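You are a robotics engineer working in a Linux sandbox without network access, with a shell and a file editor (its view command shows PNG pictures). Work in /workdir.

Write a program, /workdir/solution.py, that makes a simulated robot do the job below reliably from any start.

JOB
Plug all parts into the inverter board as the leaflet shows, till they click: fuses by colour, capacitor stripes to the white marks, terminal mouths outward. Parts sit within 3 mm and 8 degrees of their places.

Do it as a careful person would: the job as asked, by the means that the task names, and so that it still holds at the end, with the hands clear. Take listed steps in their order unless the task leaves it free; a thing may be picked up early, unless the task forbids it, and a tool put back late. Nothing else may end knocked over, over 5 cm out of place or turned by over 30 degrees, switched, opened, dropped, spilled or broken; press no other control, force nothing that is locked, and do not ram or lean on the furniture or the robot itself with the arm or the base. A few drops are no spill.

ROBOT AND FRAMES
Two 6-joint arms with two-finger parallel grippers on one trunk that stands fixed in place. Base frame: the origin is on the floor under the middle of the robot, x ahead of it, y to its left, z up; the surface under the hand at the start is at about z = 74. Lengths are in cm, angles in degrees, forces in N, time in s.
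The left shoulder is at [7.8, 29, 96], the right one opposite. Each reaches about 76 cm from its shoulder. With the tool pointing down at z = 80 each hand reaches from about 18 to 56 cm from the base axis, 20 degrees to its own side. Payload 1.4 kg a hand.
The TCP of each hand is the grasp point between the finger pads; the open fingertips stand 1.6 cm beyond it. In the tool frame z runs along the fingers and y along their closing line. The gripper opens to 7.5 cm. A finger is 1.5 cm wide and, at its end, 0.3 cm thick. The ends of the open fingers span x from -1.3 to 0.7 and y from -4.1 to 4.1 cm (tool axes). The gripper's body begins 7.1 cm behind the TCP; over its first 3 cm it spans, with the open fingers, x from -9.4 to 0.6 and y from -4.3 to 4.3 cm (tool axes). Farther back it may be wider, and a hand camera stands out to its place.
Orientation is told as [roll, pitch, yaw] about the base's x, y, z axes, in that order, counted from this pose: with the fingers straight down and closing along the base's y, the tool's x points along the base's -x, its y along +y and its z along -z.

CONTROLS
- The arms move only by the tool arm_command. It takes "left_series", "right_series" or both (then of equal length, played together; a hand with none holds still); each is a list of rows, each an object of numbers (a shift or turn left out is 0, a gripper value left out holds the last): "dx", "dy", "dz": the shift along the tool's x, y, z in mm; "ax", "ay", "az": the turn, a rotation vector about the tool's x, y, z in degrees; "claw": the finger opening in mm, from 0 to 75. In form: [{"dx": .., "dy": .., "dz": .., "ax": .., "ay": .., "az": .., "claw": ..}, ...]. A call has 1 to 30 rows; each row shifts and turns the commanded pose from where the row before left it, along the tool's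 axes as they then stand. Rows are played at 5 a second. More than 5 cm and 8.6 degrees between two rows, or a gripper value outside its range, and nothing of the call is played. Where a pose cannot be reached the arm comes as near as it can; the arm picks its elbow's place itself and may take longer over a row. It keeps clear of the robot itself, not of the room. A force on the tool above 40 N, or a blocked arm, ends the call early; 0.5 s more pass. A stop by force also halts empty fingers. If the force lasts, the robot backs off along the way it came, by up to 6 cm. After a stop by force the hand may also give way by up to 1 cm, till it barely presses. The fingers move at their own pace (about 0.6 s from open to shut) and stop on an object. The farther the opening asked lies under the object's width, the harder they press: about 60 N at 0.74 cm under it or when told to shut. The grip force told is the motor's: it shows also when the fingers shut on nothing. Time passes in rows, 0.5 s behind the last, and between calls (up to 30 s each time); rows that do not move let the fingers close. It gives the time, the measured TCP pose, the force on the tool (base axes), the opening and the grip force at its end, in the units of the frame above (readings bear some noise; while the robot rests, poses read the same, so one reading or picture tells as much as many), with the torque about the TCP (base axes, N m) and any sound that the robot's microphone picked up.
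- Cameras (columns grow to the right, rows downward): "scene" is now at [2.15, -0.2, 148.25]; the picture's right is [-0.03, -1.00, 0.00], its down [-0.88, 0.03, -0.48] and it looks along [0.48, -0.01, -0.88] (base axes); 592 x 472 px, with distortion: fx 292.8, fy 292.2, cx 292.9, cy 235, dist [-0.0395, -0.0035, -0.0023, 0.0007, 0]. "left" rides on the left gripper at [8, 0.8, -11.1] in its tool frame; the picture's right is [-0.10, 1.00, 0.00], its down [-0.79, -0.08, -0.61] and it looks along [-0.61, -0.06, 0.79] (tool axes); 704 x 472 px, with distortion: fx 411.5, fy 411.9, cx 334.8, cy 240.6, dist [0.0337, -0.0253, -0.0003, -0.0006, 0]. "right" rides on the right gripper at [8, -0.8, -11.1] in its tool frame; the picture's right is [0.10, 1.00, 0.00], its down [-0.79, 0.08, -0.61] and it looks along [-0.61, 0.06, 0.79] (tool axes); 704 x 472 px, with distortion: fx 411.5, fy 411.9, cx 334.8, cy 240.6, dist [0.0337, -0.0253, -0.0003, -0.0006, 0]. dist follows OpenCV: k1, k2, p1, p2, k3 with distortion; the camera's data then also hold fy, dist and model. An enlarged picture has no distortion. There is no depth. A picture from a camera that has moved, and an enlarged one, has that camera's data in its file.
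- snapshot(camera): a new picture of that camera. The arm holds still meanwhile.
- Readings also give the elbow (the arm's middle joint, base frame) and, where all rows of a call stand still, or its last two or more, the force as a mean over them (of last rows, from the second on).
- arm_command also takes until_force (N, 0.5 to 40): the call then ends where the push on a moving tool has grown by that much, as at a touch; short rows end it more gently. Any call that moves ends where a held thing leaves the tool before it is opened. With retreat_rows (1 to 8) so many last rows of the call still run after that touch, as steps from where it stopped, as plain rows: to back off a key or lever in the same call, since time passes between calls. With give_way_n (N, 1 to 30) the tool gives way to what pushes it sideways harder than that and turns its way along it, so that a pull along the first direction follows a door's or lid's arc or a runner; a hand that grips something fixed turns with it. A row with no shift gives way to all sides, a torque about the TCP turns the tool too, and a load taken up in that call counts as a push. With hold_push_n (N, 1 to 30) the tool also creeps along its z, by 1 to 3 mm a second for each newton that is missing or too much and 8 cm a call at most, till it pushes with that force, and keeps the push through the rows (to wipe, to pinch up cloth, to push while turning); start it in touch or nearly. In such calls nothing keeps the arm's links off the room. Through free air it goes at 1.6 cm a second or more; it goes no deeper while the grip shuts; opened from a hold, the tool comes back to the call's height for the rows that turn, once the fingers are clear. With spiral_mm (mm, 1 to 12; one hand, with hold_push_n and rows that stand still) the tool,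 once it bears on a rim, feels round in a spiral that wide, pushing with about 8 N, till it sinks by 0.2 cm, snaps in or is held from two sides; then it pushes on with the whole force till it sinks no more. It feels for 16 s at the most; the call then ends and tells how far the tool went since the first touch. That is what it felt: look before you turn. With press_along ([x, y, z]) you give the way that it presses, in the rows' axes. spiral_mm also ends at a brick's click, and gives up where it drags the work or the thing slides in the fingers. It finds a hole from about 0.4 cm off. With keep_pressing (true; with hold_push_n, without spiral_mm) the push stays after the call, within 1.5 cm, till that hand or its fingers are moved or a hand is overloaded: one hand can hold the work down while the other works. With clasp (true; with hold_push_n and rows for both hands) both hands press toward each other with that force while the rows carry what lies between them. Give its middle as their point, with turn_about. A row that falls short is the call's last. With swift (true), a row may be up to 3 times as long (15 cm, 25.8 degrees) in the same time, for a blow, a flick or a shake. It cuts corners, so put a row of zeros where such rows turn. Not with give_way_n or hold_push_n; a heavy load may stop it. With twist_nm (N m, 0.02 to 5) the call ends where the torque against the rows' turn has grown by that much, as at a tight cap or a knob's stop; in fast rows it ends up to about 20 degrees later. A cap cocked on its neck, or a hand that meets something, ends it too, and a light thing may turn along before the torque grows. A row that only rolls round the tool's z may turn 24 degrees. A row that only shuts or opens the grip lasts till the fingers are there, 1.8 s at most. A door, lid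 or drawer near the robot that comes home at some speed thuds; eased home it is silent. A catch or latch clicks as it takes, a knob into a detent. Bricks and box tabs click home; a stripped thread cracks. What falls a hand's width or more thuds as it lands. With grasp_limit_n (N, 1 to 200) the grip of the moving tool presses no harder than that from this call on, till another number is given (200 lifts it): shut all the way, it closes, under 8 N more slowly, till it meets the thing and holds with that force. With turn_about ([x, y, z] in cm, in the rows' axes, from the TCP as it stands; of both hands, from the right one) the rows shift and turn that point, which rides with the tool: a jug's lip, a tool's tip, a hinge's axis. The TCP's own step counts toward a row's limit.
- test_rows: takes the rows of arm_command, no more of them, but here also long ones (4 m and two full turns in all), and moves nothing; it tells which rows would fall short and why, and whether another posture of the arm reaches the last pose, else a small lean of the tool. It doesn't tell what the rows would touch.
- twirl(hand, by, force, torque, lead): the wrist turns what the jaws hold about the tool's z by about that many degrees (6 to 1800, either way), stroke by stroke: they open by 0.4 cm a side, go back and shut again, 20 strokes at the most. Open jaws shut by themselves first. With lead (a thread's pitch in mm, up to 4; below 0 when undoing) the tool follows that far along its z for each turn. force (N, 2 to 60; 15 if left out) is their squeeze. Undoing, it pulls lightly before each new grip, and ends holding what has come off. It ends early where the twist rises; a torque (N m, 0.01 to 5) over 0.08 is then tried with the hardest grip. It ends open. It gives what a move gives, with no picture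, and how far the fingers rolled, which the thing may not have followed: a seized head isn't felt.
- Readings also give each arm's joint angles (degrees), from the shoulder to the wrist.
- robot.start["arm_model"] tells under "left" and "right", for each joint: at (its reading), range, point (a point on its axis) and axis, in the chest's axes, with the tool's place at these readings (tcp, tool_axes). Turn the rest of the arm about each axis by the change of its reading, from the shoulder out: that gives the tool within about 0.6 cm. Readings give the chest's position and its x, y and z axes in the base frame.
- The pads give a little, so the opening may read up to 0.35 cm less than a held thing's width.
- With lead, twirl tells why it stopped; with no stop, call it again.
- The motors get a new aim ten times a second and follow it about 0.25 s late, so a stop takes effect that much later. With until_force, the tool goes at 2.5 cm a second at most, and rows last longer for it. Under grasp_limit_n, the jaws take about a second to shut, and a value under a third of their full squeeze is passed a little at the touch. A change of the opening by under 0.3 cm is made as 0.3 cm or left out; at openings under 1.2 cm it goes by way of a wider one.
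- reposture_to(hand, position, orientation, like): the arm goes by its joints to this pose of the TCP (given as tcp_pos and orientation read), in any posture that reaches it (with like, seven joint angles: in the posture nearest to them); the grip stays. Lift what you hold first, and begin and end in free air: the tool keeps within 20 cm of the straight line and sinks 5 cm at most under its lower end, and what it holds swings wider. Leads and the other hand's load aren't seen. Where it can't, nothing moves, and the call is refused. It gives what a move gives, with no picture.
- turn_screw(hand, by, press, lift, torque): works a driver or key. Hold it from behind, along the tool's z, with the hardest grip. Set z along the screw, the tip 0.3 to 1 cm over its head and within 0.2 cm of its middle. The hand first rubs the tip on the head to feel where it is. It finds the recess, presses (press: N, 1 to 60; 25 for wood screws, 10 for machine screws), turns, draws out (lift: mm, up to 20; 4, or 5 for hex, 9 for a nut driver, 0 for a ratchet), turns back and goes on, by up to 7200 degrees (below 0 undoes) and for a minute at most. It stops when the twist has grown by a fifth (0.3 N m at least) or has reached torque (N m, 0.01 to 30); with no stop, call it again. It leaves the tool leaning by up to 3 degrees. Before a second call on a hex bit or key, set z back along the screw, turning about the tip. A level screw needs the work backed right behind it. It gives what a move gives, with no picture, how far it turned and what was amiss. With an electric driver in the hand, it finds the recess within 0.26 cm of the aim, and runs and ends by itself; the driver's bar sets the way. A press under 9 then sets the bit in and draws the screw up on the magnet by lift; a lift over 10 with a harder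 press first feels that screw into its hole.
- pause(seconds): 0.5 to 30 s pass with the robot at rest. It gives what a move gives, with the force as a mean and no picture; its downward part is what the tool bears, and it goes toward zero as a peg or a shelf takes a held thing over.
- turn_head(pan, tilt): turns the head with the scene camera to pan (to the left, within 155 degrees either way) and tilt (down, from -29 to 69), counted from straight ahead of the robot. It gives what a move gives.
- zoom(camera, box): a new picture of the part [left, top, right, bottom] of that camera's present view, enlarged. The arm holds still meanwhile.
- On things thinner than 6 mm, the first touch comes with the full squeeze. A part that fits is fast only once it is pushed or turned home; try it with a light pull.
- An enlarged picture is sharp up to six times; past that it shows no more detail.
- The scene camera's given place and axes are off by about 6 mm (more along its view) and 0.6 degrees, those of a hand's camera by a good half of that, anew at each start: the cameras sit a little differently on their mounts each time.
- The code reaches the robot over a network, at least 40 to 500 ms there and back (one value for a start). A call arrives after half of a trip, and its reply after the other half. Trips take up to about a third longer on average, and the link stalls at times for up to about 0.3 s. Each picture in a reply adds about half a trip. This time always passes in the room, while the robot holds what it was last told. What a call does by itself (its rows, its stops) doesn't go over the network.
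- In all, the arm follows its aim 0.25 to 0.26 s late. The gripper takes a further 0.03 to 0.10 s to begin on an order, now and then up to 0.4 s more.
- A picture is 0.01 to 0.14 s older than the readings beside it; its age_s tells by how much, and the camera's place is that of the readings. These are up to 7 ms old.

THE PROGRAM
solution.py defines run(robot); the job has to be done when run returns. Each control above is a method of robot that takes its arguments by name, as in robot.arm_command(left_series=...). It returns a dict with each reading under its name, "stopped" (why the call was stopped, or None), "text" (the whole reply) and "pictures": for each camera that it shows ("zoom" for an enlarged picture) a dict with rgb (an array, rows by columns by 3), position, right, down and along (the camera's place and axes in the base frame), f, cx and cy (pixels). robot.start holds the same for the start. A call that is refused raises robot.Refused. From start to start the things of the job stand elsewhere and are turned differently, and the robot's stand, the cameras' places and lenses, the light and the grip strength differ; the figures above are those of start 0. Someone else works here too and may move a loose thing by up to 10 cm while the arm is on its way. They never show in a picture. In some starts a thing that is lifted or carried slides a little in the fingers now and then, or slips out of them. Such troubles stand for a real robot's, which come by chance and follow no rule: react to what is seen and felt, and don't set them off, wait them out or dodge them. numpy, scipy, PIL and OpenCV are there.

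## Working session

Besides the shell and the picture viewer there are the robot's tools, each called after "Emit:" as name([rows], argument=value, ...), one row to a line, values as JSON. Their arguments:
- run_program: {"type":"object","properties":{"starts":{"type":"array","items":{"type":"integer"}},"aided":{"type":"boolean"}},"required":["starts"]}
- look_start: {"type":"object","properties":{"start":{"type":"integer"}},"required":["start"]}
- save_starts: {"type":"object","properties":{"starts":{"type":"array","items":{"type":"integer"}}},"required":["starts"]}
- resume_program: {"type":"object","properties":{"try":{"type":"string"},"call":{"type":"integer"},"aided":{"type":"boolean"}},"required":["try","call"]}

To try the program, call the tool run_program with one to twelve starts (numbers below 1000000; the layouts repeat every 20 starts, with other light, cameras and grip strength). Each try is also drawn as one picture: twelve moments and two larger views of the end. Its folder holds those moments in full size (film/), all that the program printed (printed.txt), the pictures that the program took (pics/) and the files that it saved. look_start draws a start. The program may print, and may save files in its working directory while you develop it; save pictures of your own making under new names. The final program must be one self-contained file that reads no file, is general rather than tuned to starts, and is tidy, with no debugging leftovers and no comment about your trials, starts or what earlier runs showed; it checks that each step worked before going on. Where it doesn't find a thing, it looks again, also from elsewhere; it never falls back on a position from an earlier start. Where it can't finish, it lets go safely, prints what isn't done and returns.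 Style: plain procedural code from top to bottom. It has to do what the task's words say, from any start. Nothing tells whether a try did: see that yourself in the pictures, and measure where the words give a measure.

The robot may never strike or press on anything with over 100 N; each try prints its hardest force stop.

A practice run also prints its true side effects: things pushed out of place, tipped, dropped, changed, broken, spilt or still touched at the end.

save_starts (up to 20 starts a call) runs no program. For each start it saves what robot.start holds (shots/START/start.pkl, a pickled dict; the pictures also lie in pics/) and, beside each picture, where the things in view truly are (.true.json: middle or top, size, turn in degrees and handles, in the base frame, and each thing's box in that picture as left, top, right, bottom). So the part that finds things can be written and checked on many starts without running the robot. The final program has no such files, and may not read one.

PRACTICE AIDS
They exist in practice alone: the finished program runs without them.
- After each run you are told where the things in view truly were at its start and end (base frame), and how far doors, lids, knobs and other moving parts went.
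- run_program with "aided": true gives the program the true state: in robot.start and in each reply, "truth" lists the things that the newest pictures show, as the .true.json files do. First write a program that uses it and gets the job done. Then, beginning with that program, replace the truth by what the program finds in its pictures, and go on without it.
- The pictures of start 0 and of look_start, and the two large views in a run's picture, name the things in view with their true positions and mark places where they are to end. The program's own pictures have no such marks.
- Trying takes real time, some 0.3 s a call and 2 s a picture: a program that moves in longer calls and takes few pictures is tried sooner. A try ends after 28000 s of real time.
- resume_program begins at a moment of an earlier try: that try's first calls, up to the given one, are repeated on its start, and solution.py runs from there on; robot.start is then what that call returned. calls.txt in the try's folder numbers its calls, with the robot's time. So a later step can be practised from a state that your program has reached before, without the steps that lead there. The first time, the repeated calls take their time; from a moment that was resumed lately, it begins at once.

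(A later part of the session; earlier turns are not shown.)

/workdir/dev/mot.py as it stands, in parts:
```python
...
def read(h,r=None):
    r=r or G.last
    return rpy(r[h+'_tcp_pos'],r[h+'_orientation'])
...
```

View /workdir/runs/035_start27/m.png

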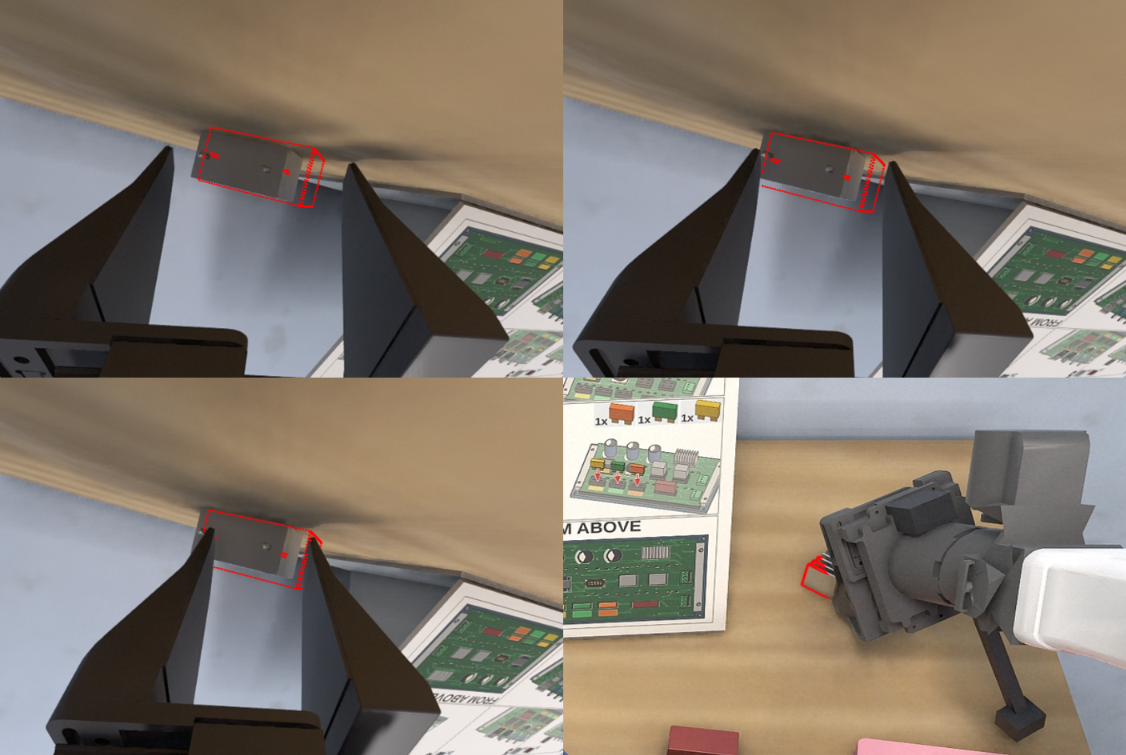

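```bash
cd /workdir; wc src/*; cat src/s9b_skills.py
```

```text
   148    759   4996 src/s1_geometry.py
   225   1545  11107 src/s2_models.py
   199   1405   9215 src/s3_vision.py
   279   1611  11986 src/s4_arms.py
   204   1243   8980 src/s5_room.py
   113    684   5541 src/s6_setup.py
   239   1693  13016 src/s7_find.py
   274   2257  15801 src/s8_plan.py
   189   1221   9154 src/s9a_track.py
   413   2463  19572 src/s9b_skills.py
  2283  14881 109368 total


# ---------------------------------------------------------------- taking, passing on and laying down

def back_off(hand, opening):
    """Opens the fingers and draws them back along their own axis."""
    grip(hand, opening)
    glide(hand, tool(hand) @ BACK, speed=5, rest=0)


def close_in(hand, goal, short):
    """Brings the open fingers to a pose along their own axis, in steps. Returns whether they got there, or so short of it."""
    if norm(offset(goal @ BACK, tool(hand)) * [1, 1, 0.2, 0.05, 0.05, 0.05]) > 0.35:
        glide(hand, goal @ pose([0, 0, -3.1]), learn=True)
    glide(hand, goal @ pose([0, 0, -1.5]), speed=3, learn=True)
    say('  half way', offset(goal @ pose([0, 0, -1.5]), tool(hand)), forces(hand), 'open', gap(hand))  #dev
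    for _ in range(2):
        glide(hand, goal, speed=3)
        say('  close_in', offset(goal, tool(hand)), forces(hand))  #dev
        miss = offset(goal, tool(hand))[:3]
        if norm(miss * [1, 0.7, 0.8]) < 0.4:
            break
    return norm(miss / [0.55, 0.8, short]) < 1


def lookout(part, hand, T):
    """Pose T, raised as far as the camera needs to see the part over what stands in front of it."""
    points = carry(part.pose, part_balls(part.kind)[:27, :3])
    points = (points + middle(part.kind, part.pose)) / 2
    solids = [planes(carry(B, box(*(2 * half)))) for B, half, name in obstacles(part) if name not in ('bench', 'holder')]
    poses = [T] + [P for P in (pose([0, 0, 4]) @ T, pose([0, 0, 8]) @ T) if np.isfinite(strain(hand, P))
                   and in_frame(dict(S.lens[hand], pose=P @ mount(hand)), points, 30).all()]
    return min(poses, key=lambda P: hidden(points, (P @ mount(hand))[:3, 3], solids).mean() + 0.03 * P[2, 3])


def pick(part, take):
    """Takes a resting part, unless a close look shows that it calls for another grasp."""
    _, hand, G, width = take

    def costs():
        blocks = round_about(part, middle(part.kind, part.pose))
        return pick_costs((part.pose @ G)[None], np.array([width]), blocks, SPARES)[:, 0]

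    choice, goal = costs().argmin(), part.pose @ G
    opening = width + 2 * SPARES[choice]
    park(OTHER[hand])
    if clearance(placed(np.array([goal, goal @ BACK]), hand_balls(7.5)), [S.stand]).min() < 3 \
            and not allowed(hand, route(hand, solve(hand, goal @ BACK), opening) + [solve(hand, goal)]):
        S.misses += [goal] * 3
        say('  not allowed')  #dev
        return
    travel(hand, lookout(part, hand, goal @ BACK), claw=opening, rest=3)
    if not examine(part, hand):
        return
    goal = part.pose @ G
    if not np.isfinite(costs().min() + strain(hand, goal) + strain(hand, goal @ BACK)):
        return
    if costs()[choice] > costs().min() + 1:
        grip(hand, width + 2 * SPARES[costs().argmin()])
    S.misses.append(goal)
    there = close_in(hand, goal, 1)
    if there:
        grip(hand, 0)
    say('  gripped', gap(hand), 'of', width)  #dev
    if not there or not 0.35 < gap(hand) < width + 0.45:
        part.pose = part.pose if lean(goal) < 45 and gap(hand) > 0.35 else None
        back_off(hand, max(width + 1.5, gap(hand)))
        raise Trouble('the grip on the %s missed' % part.name)
    part.hand, part.hold = hand, squared(part.kind, inv(tool(hand)) @ part.pose)
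    glide(hand, pose([0, 0, 1.5]) @ tool(hand) @ pose([0, 0, -1.5 * (lean(goal) < 15)]), speed=3)
    look_held(part)
    S.misses.pop()


def hand_over(part, seat, where):
    """Passes a part to the other hand, which takes it with the given grasp, unless it has slid on the way."""
    giver, kind, (_, taker, G, width) = part.hand, part.kind, seat
    park(taker)
    travel(giver, where @ inv(part.hold), rest=3)
    look_held(part)
    T = tool(giver) @ part.hold
    rooms = [between_hands(inv(part.hold)[None], np.array([gap(giver) + 0.08]), G[None], np.array([width]), spare)[0]
             for spare in SPARES[:4]]
    if not part.firm or norm(offset(where, T)[3:]) > 12 or max(rooms) < 0.2:
        return
    opening = width + 2 * next(spare for spare, room in zip(SPARES, rooms) if room >= min(max(rooms) - 0.1, 0.4))
    travel(taker, T @ G @ BACK, claw=opening, rest=3)
    for _ in range(3):
        held_at, T, pic = tool(giver), tool(giver) @ part.hold, snapshot(taker, part)
        score, seen = rate(kind, [pic], spotted(kind, pic, [T], 0.8, 1)[0], [0.3] * 3 + [1.5] * 3, prior=T)
        say('  taker sees', score, offset(T @ G, seen @ G), 'q', joints(giver), joints(taker), 'rooms', np.array(rooms)); show('taker', pic, [(kind.model, seen)], middle(kind, seen))  #dev
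        T = seen if score > 0.4 else T
        if close_in(taker, T @ G, 0.7) and norm(offset(held_at, tool(giver))[:3]) < 0.35:
            grip(taker, 0)
            say('  taken', gap(taker), 'of', width, forces(taker), 'giver moved', offset(held_at, tool(giver))[:3])  #dev
            if max(width - 0.6, 0.35) < gap(taker) < width + 0.35:
                part.hand, part.hold = taker, squared(kind, inv(tool(taker)) @ tool(giver) @ inv(held_at) @ T)
                back_off(giver, gap(giver) + 2 * SPARE + 0.1)
                park(giver)
                return look_held(part)
        say('  NOT taken; giver moved', offset(held_at, tool(giver))[:3])  #dev
        back_off(taker, opening)
        look_held(part)
    part.firm = False
    raise Trouble('the %s hand missed the %s' % (taker, part.name))


def lay_down(part, seats):
    hand, width = part.hand, gap(part.hand) + 0.1
    T = plan_laying(part, seats, width)
    say('  lay at', middle(part.kind, T), 'up', T[2, :3], 'lean', lean(T @ inv(part.hold)))  #dev
    goal = T @ inv(part.hold)
    park(OTHER[hand])
    travel(hand, pose([0, 0, 2.5]) @ goal)
    check_grip(part)
    glide(hand, pose([0, 0, -0.05]) @ goal)
    part.hand, part.pose, part.laid = None, T, part.laid + 1
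    back_off(hand, width + 2 * SPARE)


# ---------------------------------------------------------------- plugging in

HOVER = 2.2  # run-up of the pins, over which the joints take up their friction
ERRORS = box(*[np.arange(-0.36, 0.37, 0.04)] * 2)  # by how much the pictures may misplace the pins


def caught(miss, blur):
    """The chance that pins which are so far off find their holes."""
    return 1 / (1 + np.exp((norm(miss) - 0.11) / blur))


def bring_witness(part, target):
    """Brings the other hand's camera to where it sees a held part and its place from the side, if there is such a view."""
    hand, other, point = part.hand, OTHER[part.hand], target[:3, 3] + [0, 0, 2]
    ray, solids, views = unit(point - (tool(hand) @ mount(hand))[:3, 3]), hiders(part), []
    holder, pressing = (whole_arm(hand, joints(hand) + thrust(hand, point, force)) for force in (0, 22))
    points = np.vstack([carry(T, part_balls(part.kind)[:, :3]) for T in (tool(hand) @ part.hold, pose([0, 0, 1]) @ target)])
    for q in viewpoints(other, point, (21, 35)):
        eye, arm = (tool_at(other, q) @ mount(other))[:3, 3], whole_arm(other, q)
        line = np.array([(*(point + share * (eye - point)), 1.5) for share in np.arange(0.3, 1, 0.1)])
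        if apart(arm, holder) > 7 and apart(arm, pressing) > 4.5 and apart(line, holder) > 0 and clearance(arm, [S.stand]) > 4:
            view = unit(point - eye)
            views.append((2 * hidden(points, eye, solids).mean() + (view @ ray) ** 2 + 0.7 * view[2] + norm(point - eye) / 40, q))
    say('  side views', len(views), np.sort([v[0] for v in views])[:3])  #dev
    for _, q in sorted(views, key=lambda v: v[0])[:3]:
        with suppress(Trouble):
            travel(other, q, claw=7.5)
            return True
    return False


def board_in(pic, guess):
    """Where a picture shows the board, or None."""
    T, _, quality = fit(BOARD, [pic], guess, [0.5] * 3 + [1] * 3, reaches=(7, 5, 4, 3, 2, 1.5, 1.2, 1.2))
    if quality < 0.5:
        say('  weak board', pic['camera'], quality)  #dev
        T, _, quality = max((T, _, quality), search(BOARD, pic, [guess, S.board], 40, [0.7] * 3 + [2] * 3), key=lambda f: f[2])
        say('  NO BOARD' if quality < 0.38 else '  then', quality)  #dev
    return T if quality > 0.38 else None


def sight_seat(part, target, seat, watched):
    """Looks at a held part and the board together. Corrects 'seat': the part's place as the arm's readings have it."""
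    slot, pics = inv(S.board) @ target, [snapshot(part.hand, BOARD)]
    board = board_in(pics[0], seat @ inv(slot))
    if board is not None and watched:
        side = zoom(OTHER[part.hand], target[:3, 3] + [0, 0, 2], 2, BOARD)
        seen = board_in(side, S.board)
        pics += [] if seen is None else [dict(side, pose=board @ inv(seen) @ side['pose'])]
    look_held(part, pics)
    return seat if board is None else board @ slot


def next_aim(misses):
    """Where the holes most likely are, given the places where the pins have not gone in."""
    belief = (1 + (norm(ERRORS) / 0.16) ** 2) ** -3
    for miss in misses:
        belief *= 1 - 0.7 * caught(ERRORS - miss, 0.02)
    return ERRORS[(caught(ERRORS[:, None] - ERRORS, 0.04) @ belief).argmax()]


def plug(part, target):
    """Sets the pins down where the pictures show their holes, or else close by, and presses the part home.

    One camera tells little about the part's distance and tilt, so after a miss the other hand's camera joins in.
    """
    hand, pin, planned, first = part.hand, part.kind.pin, part.hold, not part.tried

    def held_as_planned():
        return part.firm and norm(offset(planned, part.hold) * [1, 1, 1, 0.05, 0.05, 0.05]) < 0.6 \
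            and np.isfinite(strain(hand, target @ inv(part.hold), 57))

    park(OTHER[hand])
    travel(hand, pose([0, 0, pin + HOVER]) @ target @ inv(part.hold), rest=3)
    watched = not first and bring_witness(part, target)
    seat, height, drift, misses, S.clicked = target, 0.7, np.zeros(2), [], False
    for attempt in range(9):
        aim = next_aim(misses) - drift
        glide(hand, seat @ pose([*aim, pin + height]) @ inv(part.hold), learn=True)
        seat = sight_seat(part, target, seat, watched)
        place = offset(seat, tool(hand) @ part.hold)
        say(' ABOVE', attempt, 'aim', aim, 'place', place, 'seat', offset(target, seat), 'lean', lean(tool(hand)), 'watched', watched)  #dev
        if place[2] < pin + 0.2:
            height = min(height + 0.35, 1.4)
        elif held_as_planned() and norm(place[:2] - aim) < 0.7 and norm(place[3:]) < 3:
            part.tried = True
            set_down(hand, carry(part.hold, [0, 0, -pin]), carry(seat, [*aim, 0]))
            say(' LAND', 'place', offset(seat, tool(hand) @ part.hold), 'pin', pin, forces(hand))  #dev
            misses.append(press_home(part, target, seat, watched)[:2])
            drift += 0.4 * np.clip(misses[-1] - aim - drift, -0.25, 0.25)
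        if S.clicked:
            part.hand, part.pose, part.seated = None, target, True
            back_off(hand, gap(hand) + 2 * SPARE)
            part.seated = S.clicked
            return
        if first and part.tried or not held_as_planned():
            part.tried = True
            return glide(hand, pose([0, 0, HOVER]) @ tool(hand), speed=5)
        glide(hand, seat @ pose([*aim, pin + HOVER]) @ inv(part.hold), speed=5)
    part.firm = False
    raise Trouble('the %s does not find its holes' % part.name)


def press_home(part, target, seat, watched):
    """Presses harder and harder while the pins sink in, till the part clicks, and then eases off.

    A lighter grip lets a part that sits askew in the fingers right itself. Returns where the part was last seen, in the frame of its place.
    """
    hand, T = part.hand, tool(part.hand) @ part.hold
    place, push = offset(seat, T), thrust(hand, T[:3, 3], 1)
    bottom = leading(hand, [solve(hand, pose([0, 0, -np.clip(place[2], 0, 0.4)]) @ tool(hand))])[-1]
    for force, hardest_grip, sunk in ((12, 200, 0.15), (24, 200, 0.3), (24, 26, 0.3), (31, 22, 0.3)):
        try:
            play(hand, np.linspace(S.aim[hand], bottom + force * push, 5)[1:], rest=2, hardest_grip=hardest_grip)
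        except Trouble:
            if not S.clicked:
                raise
        if not S.clicked:
            seat = sight_seat(part, target, tool(hand) @ part.hold @ inv(nudge(np.eye(4), place)), watched)
            place = offset(seat, tool(hand) @ part.hold)
            say(' PRESS', force + (hardest_grip < 99), 'place', place, forces(hand), S.clicked)  #dev
        else: say(' PRESS', force + (hardest_grip < 99), 'snap', forces(hand))  #dev
        if S.clicked or place[2] > part.kind.pin - sunk:
            break
    play(hand, [(S.aim[hand] + joints(hand)) / 2, joints(hand)], rest=0)
    return place


# ---------------------------------------------------------------- the job

NO_SEATS = {hand: [] for hand in HANDS}


def present_grasp(part):
    """The grasp with which a part is held, rated like the nearest of its kind's grasps."""
    table, G = grasps_of(part.kind), inv(part.hold)
    k = [norm(((table.pose - G)[:, :3] * [2, 2, 2, 1]).reshape(-1, 12)).argmin()]
    return SimpleNamespace(pose=G[None], width=np.array([gap(part.hand) + 0.08]), cost=table.cost[k], aside=table.aside[k])


def pass_on(part, target, seats):
    """Plugs a held part in, or gives it to the other hand, or lays it down: whichever promises most."""
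    hand, grasp, limit = part.hand, present_grasp(part), detour_cost(part, seats) + 3
    if not part.firm or norm(offset(part.hold, squared(part.kind, part.hold))[3:]) > 5:
        return lay_down(part, seats)
    direct = min([seat[0] for seat in seatings(part, target, hand, grasp, 1)] + [limit])
    take = (grasp.cost[0], hand, grasp.pose[0], grasp.width[0])
    cost, _, seat, where = handover(part, [take], seats[OTHER[hand]], direct - 2 * (direct < limit))
    say('OPTIONS', part.name, hand, 'direct', direct, 'handover', cost if seat else None, 'limit', limit)  #dev
    if seat:
        hand_over(part, seat, where)
    elif direct < limit:
        plug(part, target)
    else:
        lay_down(part, seats)


def fetch(name, seats):
    """Takes the handiest loose part of a kind."""
    if name in missing():
        survey({name})
    plans = [(*plan_fetch(part, seats), part) for part in loose_parts() if part.name == name and part.pose is not None]
    cost, take, part = min(plans, key=lambda plan: plan[0], default=(0, None, None))
    if take is None:
        for part in loose_parts():
            part.pose = None
        raise Trouble('no %s is within reach' % name)
    say('FETCH', name, take[1], 'cost', cost, 'at', middle(part.kind, part.pose), 'lean', lean(part.pose @ take[2]), 'w', take[3])  #dev
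    pick(part, take)


def recover():
    """After trouble: notes what has left the fingers and lifts the hands off whatever they touch."""
    call('pause', seconds=1)
    for hand in HANDS:
        part = held_by(hand)
        if part and gap(hand) < 0.35:
            part.hand = part.pose = None
        if clearance(placed(tool(hand), carried_balls(hand, gap(hand))), obstacles()) < 1:
            with suppress(Trouble):
                glide(hand, pose([0, 0, 2.5]) @ tool(hand))


def filled(target):
    return any(part.seated and part.pose is target for part in S.parts)


def fill(name, target):
    """Gets a part of that name into its place, as far as that can be done."""
    seats = all_seatings(next(part for part in S.parts if part.name == name and not part.seated), target)
    for _ in range(24):
        checkpoint()  #dev
        part = held_by('left') or held_by('right')
        try:
            if part is None:
                fetch(name, seats)
            elif part.name != name:
                lay_down(part, NO_SEATS)
            else:
                pass_on(part, target, seats)
        except Trouble as trouble:
            print('Trying again:', trouble)
            say('TROUBLE', trouble)  #dev
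            recover()
        if filled(target):
            return


def inspect():
    """Looks at the board from above. A part that is not in its place, or the wrong way round, counts as loose again."""
    for hand in HANDS:
        park(hand)
    pic = zoom('scene', S.board[:3, 3], 4.5)
    for part in S.parts:
        if part.seated:
            kind, view, turned = part.kind, dict(pic, hiders=hiders(part)), part.pose @ turn(z=180)
            right, wrong = (rate(kind, [view], T, [0.15, 0.15, 0.1, 1, 1, 2])[0] for T in (part.pose, turned))
            if right < 0.55 or wrong > right + 0.04: say('  inspect', part.name, right, wrong)  #dev
            if wrong > max(right + 0.12, 0.5):
                part.seated, part.pose = False, turned
            elif right < (0.43 if S.popped else 0.25):
                part.seated, part.pose = False, None
    cv2.imwrite('o%04d_inspect.jpg' % len(LOG), overlay(pic, [(p.kind.model, p.pose) for p in S.parts if p.seated][-3:], 2))  #dev


def read_places():
    """Each step's places as (name, pose), with the fuses sorted by the colours of the labels on the board."""
    steps = [[(name, S.board @ pose(slot)) for name, slot in step] for step in STEPS]
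    pic = zoom('scene', S.board[:3, 3], 4.5)
    for step in steps:
        names, targets = zip(*step)
        if names[0].endswith('fuse'):
            label = box(np.arange(-1.4, 1.5, 0.2), (-2, -1.6), (-1.3,))
            colours = np.float32([[np.median(colours_at(pic, carry(T, label)), axis=0) for T in targets]])
            hues = cv2.cvtColor(colours * S.balance['scene'], cv2.COLOR_RGB2HSV)[0, :, 0]
            say('  label hues', hues)  #dev
            step[:] = zip(min(itertools.permutations(names), key=lambda order: np.sqrt(
                abs(hues - [np.mean(SHADES[KINDS[name].colour][0]) for name in order])).sum()), targets)
    return steps


def get_ready():
    """Finds the board and the fixtures, calibrates the arms and finds the parts."""
    for hand in HANDS:
        park(hand)
    call('turn_head', pan=0, tilt=58)
    find_board()
    find_stand()
    balance([S.lens['scene']])
    map_fixtures(scene_tiles())
    S.fixtures.append(UNKNOWN)
    for hand in HANDS:
        calibrate_arm(hand)
    survey(set(KINDS))


def let_go(hand):
    """Lays down what the hand holds, or else lowers it over the bench as far as there is room, and takes the hand away."""
    for _ in range(3):
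        try:
            if held_by(hand):
                lay_down(held_by(hand), NO_SEATS)
            return park(hand)
        except Trouble:
            recover()
    with suppress(Trouble):
        if held_by(hand):
            travel(hand, pose([30, 8 * SIDE[hand], 88], DOWN))
            room = clearance(placed(tool(hand), carried_balls(hand, gap(hand))), obstacles())
            glide(hand, pose([0, 0, min(0.2 - room, 0)]) @ tool(hand))
            back_off(hand, gap(hand) + 2 * SPARE)


def run(robot):
    begin(robot)
    try:
        get_ready()
        due = []
        for step in read_places():
            due += [SimpleNamespace(name=name, target=target, tries=3) for name, target in step]
            while any(place.tries and not filled(place.target) for place in due):
                for place in due:
                    if place.tries and not filled(place.target):
                        place.tries -= 1
                        fill(place.name, place.target)
                with suppress(Trouble):
                    inspect()
    except Trouble as trouble:
        print('Giving up:', trouble)
    for hand in HANDS:
        let_go(hand)
    left = [part.name for part in S.parts if not part.seated]
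    print('Not plugged in: ' + ', '.join(left) if left else 'All parts are plugged in.')
```

```bash
cd /workdir; cat src/s8_plan.py src/s9a_track.py
```

```text
# ---------------------------------------------------------------- choosing grasps
# A grasp is the tool's pose in the part's frame, with the width between the fingers and a cost; lower is better.

PAD = np.array([(x, 0, z) for z in np.arange(1.375, -1.3, -0.25)
                for x in np.arange(0.45, np.interp(z, (-1.33, 1.5), (-2.6, -0.73)), -0.25)])
PAD_POINT = pose([0.15, 0, -1.05])  # from the point that is gripped to the TCP
BACK = pose([0, 0, -3.6])           # from a grasp to where its approach begins
SPARE = 0.5                         # room on each side of a part for fingers that let it go
SPARES = (1.25, 1, 0.75, 0.5, 0.35)  # the same for fingers that take it, as far as there is room

# Balls along the camera's view: of a held part, and of a resting part from where the approach begins.
SIGHT_LINE = np.array([(8 * share, 0, 1.5 - 12.6 * share, 1.3 - share) for share in np.arange(0.15, 0.8, 0.1)])
VIEW_CONE = np.array([(8 * share, 0, 1 - 15.7 * share, 2.6 * (1 - share)) for share in np.arange(0.2, 0.9, 0.07)])


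def stations(low, high):
    reach = max((high - low) / 2 - 0.5, 0.15)
    return (low + high) / 2 + np.linspace(-reach, reach, 2 * int(np.ceil(min(reach / 0.45, 3))) + 1)


def grasps_of(kind):
    """All grasps with the pads flat on two faces of a part. 'aside' is the grip's distance from the part's z axis."""
    if not hasattr(kind, 'grasps'):
        table = []
        spins = [turn(z=spin) for spin in (range(0, 90, 15) if kind is KINDS['capacitor'] else [0])]
        for axis, angle, flip in itertools.product((0, 1), range(0, 360, 10), (1, -1)):
            low, high = kind.faces[axis].min(0), kind.faces[axis].max(0)
            y = flip * np.eye(3)[axis]
            z = rot(y * angle) @ [0, 0, -1]
            points = box(*[(0,) if k == axis else stations(low[k], high[k]) for k in range(3)])
            G = np.tile(pose(R=np.c_[np.cross(y, z), y, z]) @ PAD_POINT, (len(points), 1, 1))
            pad = carry(G[0], PAD) + points[:, None]
            G[:, :3, 3] += points
            on = ((pad > low) & (pad < high)).all(-1)
            area, centre = on.sum(1) / 16, (pad * on[..., None]).sum(1) / np.maximum(on.sum(1), 1)[:, None]
            cost = 3 * np.maximum(1 - area / 2.4, 0) ** 2 + 0.4 * norm(centre - [0, 0, kind.size[2] / 2]) ** 2
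            columns = np.full(len(G), high[axis] - low[axis]), cost, norm(centre[:, :2])
            table += [[column[area > 0.7] for column in (spin @ G, *columns)] for spin in spins]
        kind.grasps = SimpleNamespace(**dict(zip(('pose', 'width', 'cost', 'aside'), map(np.concatenate, zip(*table)))))
    return kind.grasps


def loose_grasps(kind, T):
    """Grasps from any side, also askew, banked or near an end: good enough to move a resting part to a better place."""
    corners, centre = carry(T, kind.model.corners), middle(kind, T)
    bottom, top = corners[:, 2].min(), corners[:, 2].max()
    yaw, bank, lean, aside, depth = box(range(0, 360, 10), (0, -10, 10), range(-60, 61, 6), np.arange(-1.6, 1.7, 0.8),
                                        (1.3, 0.6)).T
    yaw += np.degrees(np.arctan2(*T[1::-1, abs(T[2, :3]).argmin()]))
    level = Rotation.from_euler('Z', yaw[:, None], degrees=True).as_matrix()
    spans = (carry(T, part_balls(kind)[:, :3]) - centre) @ level
    low, high = spans.min(1), spans.max(1)
    width, rise = (high - low)[:, 1], np.sin(np.radians(abs(bank)))
    G = np.tile(np.eye(4), (len(yaw), 1, 1))
    G[:, :3, :3] = Rotation.from_euler('ZXY', np.c_[yaw, bank, lean], degrees=True).as_matrix() @ DOWN
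    G[:, :3, 3] = centre + level[:, :, 1] * (high + low)[:, 1:2] / 2 + level[:, :, 0] * aside[:, None]
    tips = 0.55 + 0.006 * abs(lean)
    G[:, 2, 3] = np.maximum(top - depth, bottom + tips + (width / 2 + 0.4) * rise)
    overlap = top - G[:, 2, 3] + tips - width / 2 * rise
    along = abs(level[:, :, 1] @ T[:3, :3])
    askew, on_pins = np.degrees(np.arccos(np.minimum(along.max(1), 1))), along[:, 2] > 0.7
    cost = 3 + (askew / 15) ** 2 * (1 + abs(aside)) + on_pins + 2 * abs(aside) + 12 * rise + 2 * np.maximum(1.5 - overlap, 0)
    k = (overlap > 0.3) & (aside > low[:, 0] + 0.4) & (aside < high[:, 0] - 0.4) & (cost < 20)
    return SimpleNamespace(pose=inv(T) @ G[k] @ PAD_POINT, width=width[k], cost=cost[k])


def strain(hand, poses, bent=46):
    """The cost of the arm's posture at each pose: it moves finely only well within its reach.

    A wrist that is truly pitched more than it reads goes with an elbow that is truly straighter than it reads.
    """
    q = rough_joints(hand, poses)
    elbow = rough_joints(hand, pose([max(0.33 * S.correction[hand][3], 0), 0, 0]) @ poses)[..., 2]
    cost = (np.maximum(14 - slack(q), 0) / 8) ** 2 + (np.maximum(bent - elbow, 0) / 11) ** 2
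    return np.where((slack(q) > 1) & (elbow > bent - 30), cost, np.inf)


def lean(poses):
    return np.degrees(np.arccos(np.clip(-poses[..., 2, 2], -1, 1)))


def squeeze(room, scant, ample, least=None):
    """The cost of having only so much room."""
    cost = 4 * (np.maximum(ample - room, 0) / (ample - scant)) ** 2
    return np.where(room > (scant if least is None else least), cost, np.inf)


def best_of(hand, grasps, cost, room_cost, count):
    """The cheapest grasps, as (cost, hand, pose, width); the room round them is checked only as far as needed."""
    order, chosen = np.argsort(cost)[:np.isfinite(cost).sum()], []
    for first in range(0, len(order), 150):
        some = order[first:first + 150]
        if len(chosen) >= count and cost[some[0]] > chosen[count - 1][0]:
            break
        chosen += [(c, hand, grasps.pose[k], grasps.width[k]) for k, c in zip(some, cost[some] + room_cost(some)) if c < 99]
        chosen.sort(key=lambda c: c[0])
    return chosen[:count]


def round_about(part, point):
    """The obstacles near a point. What is right under it is sunk a little, since the fingertips may touch that."""
    blocks = []
    for T, half, name in near(obstacles(part), point, 24):
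        under = abs(T[2, 3] + half[2] - floor_at(point)) < 0.01
        blocks.append((pose([0, 0, -0.45 * under]) @ T, half, name))
    return blocks


def view_room(poses, blocks):
    """How clear the camera's view of a resting part is, from where the approach to each pose begins."""
    return np.minimum(clearance(placed(poses, VIEW_CONE), [S.stand]),
                      clearance(placed(poses, VIEW_CONE * [1, 1, 1, 0.5]), blocks))


def pick_costs(poses, widths, blocks, spares):
    """The cost of going down on a part at each pose, for each room to spare beside the fingers."""
    costs = []
    for spare in spares:
        balls = np.concatenate([placed(P, hand_balls(widths + 2 * spare)) for P in (poses, poses @ BACK)], 1)
        costs.append(squeeze(clearance(balls, blocks), 0.1, 0.55, -0.25) + (0.45 / spare) ** 2
                     + 2 * np.maximum(1.6 - clearance(balls, [S.stand]), 0))
    return np.array(costs) + 3 * np.clip(-view_room(poses, blocks), 0, 1.5)


def picks(part, T, hand, grasps, count):
    """The best grasps with which a hand can take a part that rests at T."""
    poses, blocks = T @ grasps.pose, round_about(part, middle(part.kind, T))
    cost = grasps.cost + np.where((lean(poses) < 66) & (grasps.width < 6), (lean(poses) / 25) ** 2, np.inf)
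    cost += np.max([strain(hand, P) for P in (poses, poses @ BACK, pose([0, 0, 1.5]) @ poses)], axis=0)
    for miss in S.misses:
        cost += 4 * (norm(poses[:, :3, 3] - miss[:3, 3]) + 4 * norm(poses[:, :3, 0] - miss[:3, 0]) < 1.3)
    return best_of(hand, grasps, cost, lambda k: pick_costs(poses[k], grasps.width[k], blocks, SPARES[2::2]).min(0),
                   count)


def seatings(part, target, hand, grasps, count):
    """The best grasps with which a hand can plug a part in."""
    poses, blocks = target @ grasps.pose, near(obstacles(part), target[:3, 3], 24)
    cost = grasps.cost + 3 * grasps.aside ** 2 + np.where(lean(poses) < 43, (lean(poses) / 22) ** 2, np.inf)
    cost += 1.5 * np.maximum(strain(hand, poses, 57), strain(hand, pose([0, 0, 3]) @ poses))
    cost += (np.maximum(0.72 - unit((poses @ mount(hand))[:, :3, 3] - target[:3, 3])[:, 2], 0) / 0.16) ** 2  # flat views
    cost += 14 * (part.kind is KINDS['choke']) * abs(grasps.pose[:, 0, 1])  # gripped across, its ring may roll

    def room_cost(k):
        room = [clearance(placed(poses[k], hand_balls(grasps.width[k] + 2 * s)), blocks) for s in (0, SPARE)]
        return squeeze(np.minimum(*room), 0.2, 0.7) + 1.5 * np.clip(-clearance(placed(poses[k], SIGHT_LINE), blocks), 0, 1)

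    return best_of(hand, grasps, cost, room_cost, count)


def between_hands(A, a_width, B, b_width, spare=SPARE):
    """The room between two hands with grasps A and B (stacks) on one part, while the one or the other is open."""
    room = np.full(len(A), 9.)
    for a, b in ((a_width, b_width + 2 * spare), (a_width + 2 * SPARE, b_width)):
        for P, p, Q, q in ((A, a, B, b), (B, b, A, a)):
            k = room > 0
            x, y, z, radius = placed(inv(P[k]) @ Q[k], hand_balls(q[k])).T
            for n, faces in enumerate(SHUT_HAND):
                points = np.array([x, abs(y) - p[k] / 2 * (n < 3), z, np.ones_like(x)], np.float32)
                room[k] = np.minimum(room[k], (np.tensordot(faces, points, 1).max(0) - radius).min(0))
    k = room > 0
    room[k] = np.minimum(room[k], apart(placed(A[k], BODY_BALLS), placed(B[k], BODY_BALLS)) - 1)
    return room


SHUT_HAND = [faces.astype(np.float32) for faces in hand_solids(0)[3:]]
MEETINGS = np.array([pose(place, R) for place in box((30, 36, 42), (-7, 0, 7), (85, 89, 94))
                     for R in Rotation.random(1200, random_state=0).as_matrix()])


def meeting(part, giver, A, B):
    """Where a hand with grasp A can give a part to the other with grasp B: (cost, the part's pose)."""
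    taker, blocks = OTHER[giver], obstacles(part)
    cost = strain(giver, MEETINGS @ A) + (MEETINGS[:, 2, 3] - 85) / 6 + abs(MEETINGS[:, 0, 3] - 38) / 12
    poses, cost = MEETINGS[cost < 9], cost[cost < 9]
    cost += np.max([strain(taker, poses @ B), strain(taker, poses @ B @ BACK), strain(giver, poses @ A @ BACK)], axis=0)
    for k in np.argsort(cost)[:min(60, np.isfinite(cost).sum())]:
        arms = [np.vstack([arm_balls(hand, rough_joints(hand, poses[k] @ G)), placed(poses[k] @ G, BODY_BALLS),
                           placed(poses[k] @ G @ BACK, BODY_BALLS)]) for hand, G in ((giver, A), (taker, B))]
        if clearance(np.vstack(arms), blocks) > 2.5 and min(apart(arms[0][:7], arms[1]), apart(arms[0], arms[1][:7])) > 3:
            return cost[k], poses[k]
    return np.inf, None


def handover(part, takes, seats, limit):
    """The best pair of a grasp that takes a part and one of the other hand that seats it: (cost, take, seat, where)."""
    best, fitting = (limit, None, None, None), []
    if not takes or not seats:
        return best
    (a_cost, _, A, a_width), (b_cost, _, B, b_width) = (map(np.array, zip(*grasps)) for grasps in (takes, seats))
    cost = a_cost[:, None] + b_cost + np.where(A[:, :3, 2] @ B[:, :3, 2].T < 0.45, 2, np.inf)
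    order = np.argsort(cost, axis=None)[:min((cost < limit).sum(), 9000)]
    for first in range(0, len(order), 300):
        i, j = np.unravel_index(order[first:first + 300], cost.shape)
        if len(fitting) > 20 and cost[i[0], j[0]] > fitting[0][0]:
            break
        total = cost[i, j] + squeeze(between_hands(A[i], a_width[i], B[j], b_width[j], 0.7), 0.1, 0.6, 0.27)
        fitting = sorted(fitting + [f for f in zip(total, i, j) if f[0] < limit])
    tried = []
    for total, i, j in fitting:
        relative = A[i, :3, :3].T @ B[j, :3, :3]
        if total < best[0] and len(tried) < 6 and all(abs(relative - R).max() > 0.3 for R in tried):
            tried.append(relative)
            extra, where = meeting(part, takes[i][1], A[i], B[j])
            best = min(best, (total + extra, takes[i], seats[j], where), key=lambda b: b[0])
    return best


def plan_pick(part, T, seats):
    """The best way to take a part that rests at T, straight to its place or by the other hand: (cost, grasp)."""
    best, grasps = (40, None), grasps_of(part.kind)
    for hand in HANDS:
        if seats[hand]:
            cost, _, G, width = map(np.array, zip(*seats[hand]))
            direct = picks(part, T, hand, SimpleNamespace(pose=G, width=width, cost=cost), 1)
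            best = min([best] + [(take[0], take) for take in direct], key=lambda b: b[0])
    for hand in HANDS:
        if seats[OTHER[hand]] and best[0] > seats[OTHER[hand]][0][0] + 2:
            pair = handover(part, picks(part, T, hand, grasps, 120), seats[OTHER[hand]], best[0])
            best = pair[:2] if pair[1] else best
    return best


def all_seatings(part, target):
    return {hand: seatings(part, target, hand, grasps_of(part.kind), 160) for hand in HANDS}


def detour_cost(part, seats):
    """The cost of laying a part down and taking it anew."""
    return 9 + 3 * part.laid + min([seats[hand][0][0] for hand in HANDS if seats[hand]], default=np.inf)


def plan_fetch(part, seats):
    """As plan_pick; but where that is poor, a grasp with which the part can be laid down somewhere better."""
    best, detour = plan_pick(part, part.pose, seats), detour_cost(part, seats)
    for hand, grasps in itertools.product(HANDS, (grasps_of(part.kind), loose_grasps(part.kind, part.pose))):
        if best[0] > detour:
            best = min([best] + [(take[0] + detour, take) for take in picks(part, part.pose, hand, grasps, 1)],
                       key=lambda b: b[0])
    return best


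def plan_laying(part, seats, width):
    """Where a held part is best laid down so that it can be taken anew. Returns its pose there."""
    hand, G, kind = part.hand, inv(part.hold), part.kind
    things = [b for b in obstacles(part) if b[2] != 'bench']
    inside = cv2.distanceTransform(S.bench.astype(np.uint8), cv2.DIST_L2, 5) * PLAN_STEP
    places, free = [], []
    for (x, y, _), margin in zip(PLAN[::12, ::12].reshape(-1, 3), inside[::12, ::12].ravel()):
        if margin > 4.5 and 23 < x < 58 and abs(y) < 26:
            floors = {floor_at(corner) for corner in box(5, 5, (0,)) + [x, y, 0]}
            if len(floors) == 1 and max(floors) < FOAM_Z + 0.2:
                places.append(pose([x, y, max(floors) - TABLE_Z]))
                free.append(min(margin - 3, clearance(np.array([[x, y, TABLE_Z + 1, 0]]), things)))
    rests = np.array([T @ turn(z=180 * way) for way in range(kind.ways) for T, _ in resting_poses(kind, TABLE_Z)])
    rests = rests[lean(rests @ G) < 64][::2]
    poses = (np.array(places)[:, None] @ rests).reshape(-1, 4, 4)
    wanted = OTHER[min(HANDS, key=lambda h: seats[h][0][0] if seats[h] else 99)]
    cost = np.maximum(strain(hand, poses @ G), strain(hand, poses @ G @ BACK)) + (lean(poses @ G) / 30) ** 2
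    cost += abs(norm(poses[:, :2, 3] - [6, 30 * SIDE[wanted]]) - 34) / 5 + 2 * (abs(poses[:, 2, kind.flat]) < 0.9)
    cost += np.outer(6 + 4 * np.maximum(6.5 - np.array(free), 0), rests[:, 2, 2] > 0.9).ravel()  # on its pins it may topple
    found = []
    for k in np.argsort(cost)[:min(np.isfinite(cost).sum(), 1500)]:
        T = poses[k]
        if len(found) < 8 and all(norm(T[:3, 3] - F[:3, 3]) > 9 or abs(T - F)[:3, :3].max() > 0.8 for _, F in found) \
                and clearance(placed(T, part_balls(kind)), [b for b in things if b[2] != 'holder']) > 2.2 \
                and clearance(placed(T @ G, hand_balls(7.5)), [S.stand]) > 1.8 \
                and clearance(placed(T @ G, hand_balls(width + 2 * SPARE)), round_about(part, middle(kind, T))) > 0.15:
            found.append((0.3 * cost[k] + plan_pick(part, T, seats)[0], T))
    if not found:
        raise Trouble('no place to lay the %s down' % part.name)
    return min(found, key=lambda f: f[0])[1]


# ---------------------------------------------------------------- keeping track of the loose parts

def loose_parts():
    return [part for part in S.parts if not part.seated and part.hand is None]


def missing():
    return {part.name for part in loose_parts() if part.pose is None}


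def unclaimed(point, distance):
    return all(norm((middle(part.kind, part.pose) - point)[:2]) > distance
               for part in loose_parts() if part.pose is not None)


def matches_at(pic, point, names, radius):
    """(match, pose, name) for each kind round a point; less where a close look has not found that kind."""
    matches = []
    for name in sorted(names):
        score, T = locate(KINDS[name], pic, point, radius)
        if T is not None:
            doubts = sum(n == name and norm(p - middle(KINDS[name], T)) < 2 for n, p in S.refuted)
            matches.append((score - 0.12 * doubts, T, name))
    return matches


def adopt(matches, least):
    """Gives the best matches to the parts that are missing."""
    for score, T, name in sorted(matches, key=lambda m: -m[0]):
        if score > least and name in missing() and unclaimed(middle(KINDS[name], T), 1.6):
            next(part for part in loose_parts() if part.name == name and part.pose is None).pose = T
            say('  found', name, score, middle(KINDS[name], T), 'up', T[2, :3], 'yaw', yaw_of(T))  #dev


def scene_tiles():
    for hand in HANDS:
        park(hand)
    snapshot('scene')
    return [zoom('scene', np.array([x, y, 75]), 2.8) for x in (32, 62) for y in (27, -22)]


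def matches_on_board(pic):
    points = carry(S.board, box(np.arange(-14, 15, 3.5), np.arange(-8.75, 9, 3.5), (1,)))
    return [match for point in points if in_frame(pic, point)
            for match in matches_at(pic, point, missing() & set(likely_kinds(pic, point)), 2.5)]


def matches_from_hand(point):
    """Looks down on the place round a point with the camera of a free hand."""
    for hand in sorted(HANDS, key=lambda h: -SIDE[h] * point[1]):
        views = [] if held_by(hand) else viewpoints(hand, point, (27, 34))
        if len(views):
            park(OTHER[hand])
            travel(hand, min(views, key=lambda q: (tool_at(hand, q) @ mount(hand))[2, 2]), claw=7.5)
            pic = snapshot(hand)
            return matches_on_board(pic) + [
                match for spot in spots([pic]) if unclaimed(spot, 2)
                for match in matches_at(pic, spot, missing() & set(likely_kinds(pic, spot)), 2)]
    return []


def gone(part, pic):
    """Whether the picture shows bare wood or foam where the part was known to lie."""
    points = carry(part.pose, seen_skin(part.kind.model, pic, part.pose)[:, :3])
    u, v = np.rint(pixel(pic, points[in_frame(pic, points)])).astype(int).T
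    return len(u) > 8 and pic['bare'][v, u].mean() > 0.6


def survey(wanted):
    """Looks for the missing parts with the scene camera, and for the wanted kinds also with the hands' cameras."""
    tiles, matches = scene_tiles(), []
    map_fixtures(tiles)

    def tile_of(point):
        return min(tiles, key=lambda pic: abs(pixel(pic, point) / pic['rgb'].shape[1::-1] - 0.5).max())

    for part in loose_parts():
        if part.pose is not None and gone(part, tile_of(part.pose[:3, 3])):
            say('  gone', part.name)  #dev
            part.pose = None
    for point in spots(tiles):
        names = missing() & set(likely_kinds(tile_of(point), point))
        if names and unclaimed(point, 1.8):
            matches += matches_at(zoom('scene', point, 6), point, names, 1.8)
    adopt(matches, 0.65)
    if missing():
        say('  missing', missing())  #dev
        matches += matches_on_board(zoom('scene', S.board[:3, 3], 4))
        adopt(matches, 0.65)
    S.fixtures.append(UNKNOWN)
    for x, y in ((24, 0), (24, -28), (24, 28), (42, 0), (54, -26), (54, 26), (56, 0)):
        if missing() & wanted:
            with suppress(Trouble):
                matches += matches_from_hand(np.array([x, y, TABLE_Z]))
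            adopt(matches, 0.65)
    S.fixtures.pop()
    adopt(matches, 0.5)
    say('  survey done; missing', missing())  #dev


def examine(part, hand):
    """Takes a close look at a resting part. Returns whether it lies much as it was known to."""
    known, kind, point = part.pose, part.kind, middle(part.kind, part.pose)
    pic = snapshot(hand)
    score, T = locate(kind, pic, point, 2, [(known, 0.08 + 0.06 * max(part.doubted - 1, 0))])
    if T is not None: show('examine', pic, [(kind.model, T)], middle(kind, T)); say('  examine', part.name, score, offset(known, T))  #dev
    others = {p.name for p in loose_parts()} & set(likely_kinds(pic, point)) - {part.name}
    shifted = T is None or norm(middle(kind, T) - point) > 1.8
    if score < (0.8 if shifted else 0.42) or score < 0.7 and any(
            match > score + 0.05 and norm(middle(KINDS[name], P) - middle(kind, T)) < 1.5
            for match, P, name in matches_at(pic, point, others, 2)):
        S.refuted.append((part.name, point))
        part.pose = None
        raise Trouble('the %s is not where it was' % part.name)
    ray = unit(point - pic['pose'][:3, 3])
    if ray[2] > -0.35 and not shifted:  # a flat view tells little about the distance
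        T = pose(ray * (ray @ (point - middle(kind, T)))) @ T
    part.pose, part.doubted = T, (part.doubted + 1) * (shifted or norm(offset(known, T)[3:]) > 16)
    return not part.doubted


# ---------------------------------------------------------------- keeping track of a held part
# 'hold' is the part's pose in the tool frame; 'firm' tells that a picture has confirmed it.

def squared(kind, hold):
    """The pose that a part takes when the fingers close on it: centred between them and flat against them."""
    across = hold[1, :3].copy()
    if kind is KINDS['capacitor'] and abs(across[2]) < 0.7:
        across[2] = 0
    else:
        across *= abs(across) == abs(across).max()
    swing = np.cross(hold[:3, :3] @ unit(across), [0, 1, 0])
    centre = middle(kind, hold)
    return pose(centre * [1, 0, 1], rot(np.degrees(swing / np.sinc(np.arcsin(norm(swing)) / np.pi)))) @ pose(-centre) @ hold


def other_ways(kind):
    """Turns of a part about its own axis that are easily mistaken for each other."""
    angles = range(30, 360, 30) if kind is KINDS['capacitor'] else [180] * (kind.ways == 1)
    return [turn(z=angle) for angle in angles]


def spotted(kind, pic, guesses, radius, keep):
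    """The best few of the guessed poses, each shifted by up to so many cm to where the picture shows the part."""
    scale = pic['f'] / norm(pic['pose'][:3, 3] - middle(kind, guesses[0]))
    step = max(2, round(0.12 * scale))
    shifts, found = shift_grid(radius * scale, step), []
    for T in guesses:
        scores = colour_scores(kind, pic, T, shifts) + edge_scores(kind.model, pic, T, shifts, step / 2)
        found.append((scores.max(), swung(pic, T, shifts[scores.argmax()])))
    return [T for _, T in sorted(found, key=lambda f: -f[0])[:keep]]


def check_grip(part):
    if gap(part.hand) < 0.35:
        part.hand = part.pose = None
        raise Trouble('the %s has slipped out' % part.name)


def look_held(part, pics=None):
    """Finds how a part lies in the fingers: as it was believed to, unless it has clearly slid or is turned."""
    check_grip(part)
    kind, A, known = part.kind, tool(part.hand), squared(part.kind, part.hold)
    fresh_view = pics is None or len(pics) > 1
    pics = [dict(pic, hiders=hiders(part), held=True) for pic in pics or [snapshot(part.hand)]]
    roll, centre = 8 * (kind is KINDS['capacitor']), middle(kind, known)
    inertia = 0.055 if len(pics) == 1 else 0.015

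    def refit(T, shift, tilt):
        sigma = np.array([shift, 0.07, shift, 0.6, tilt, 0.6]) + np.r_[0, 0, 0, roll * abs(known[:3, 2])]
        score, T = rate(kind, pics, A @ squared(kind, inv(A) @ T), sigma, axes=A[:3, :3])
        hold, seen = inv(A) @ T, np.array([len(seen_edges(kind.model, pic, T)) for pic in pics])
        surprise = (norm(middle(kind, hold) - centre) / 0.2) ** 2 + (norm(hold[:3, 2] - known[:3, 2]) / 0.045) ** 2
        turned = norm(hold[:3, 0] - known[:3, 0]) > 0.5
        return score * np.mean(seen / (seen + 15)) - inertia * np.log1p(surprise) - 0.04 * turned, score, T

    tilts = [A @ pose(centre, rot([0, tilt, 0])) @ pose(-centre) @ known for tilt in (0, -7, 7, -15, 15, -25, 25)]
    fits = [refit(tilts[0], 0.12, 1.2)]
    fits += [refit(T, 0.3, 3) for pic in pics for T in spotted(kind, pic, tilts[:1], 0.5, 1) + spotted(kind, pic, tilts, 1.1, 3)]
    say('  held', part.name, 'gap', gap(part.hand), *[np.array(f[:2]) for f in fits])  #dev
    best = max(fits, key=lambda f: f[0])
    if fresh_view and other_ways(kind):
        ways = spotted(kind, pics[0], [best[2] @ way for way in other_ways(kind)], 0.2, 2)
        best = max([best] + [refit(T, 0.12, 1.2) for T in ways], key=lambda f: f[0])
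    say('     moved', best[1], offset(part.hold, inv(A) @ best[2]))  #dev
    part.hold, part.firm = inv(A) @ best[2], best[1] > 0.38
    for pic in pics: show('held' if pic is pics[0] else 'side', pic, [(kind.model, best[2])], middle(kind, best[2]))  #dev
```

```bash
cd /workdir; python3 build.py; wc solution.py; python3 -c "import ast;ast.parse(open('solution.py').read())"; grep -n "say(\|#dev\|show(\|checkpoint" solution.py; cat build.py
```

```text
  2249  14540 106451 solution.py
import sys,glob,re
src=''.join(open(f).read() for f in sorted(glob.glob('/workdir/src/s*.py')))
if len(sys.argv)==1: src=''.join(l for l in src.splitlines(True) if not l.rstrip().endswith('#dev'))
for f in sys.argv[1:]: src+=open(f).read()
open('/workdir/solution.py','w').write(src); compile(src,'solution.py','exec')
```

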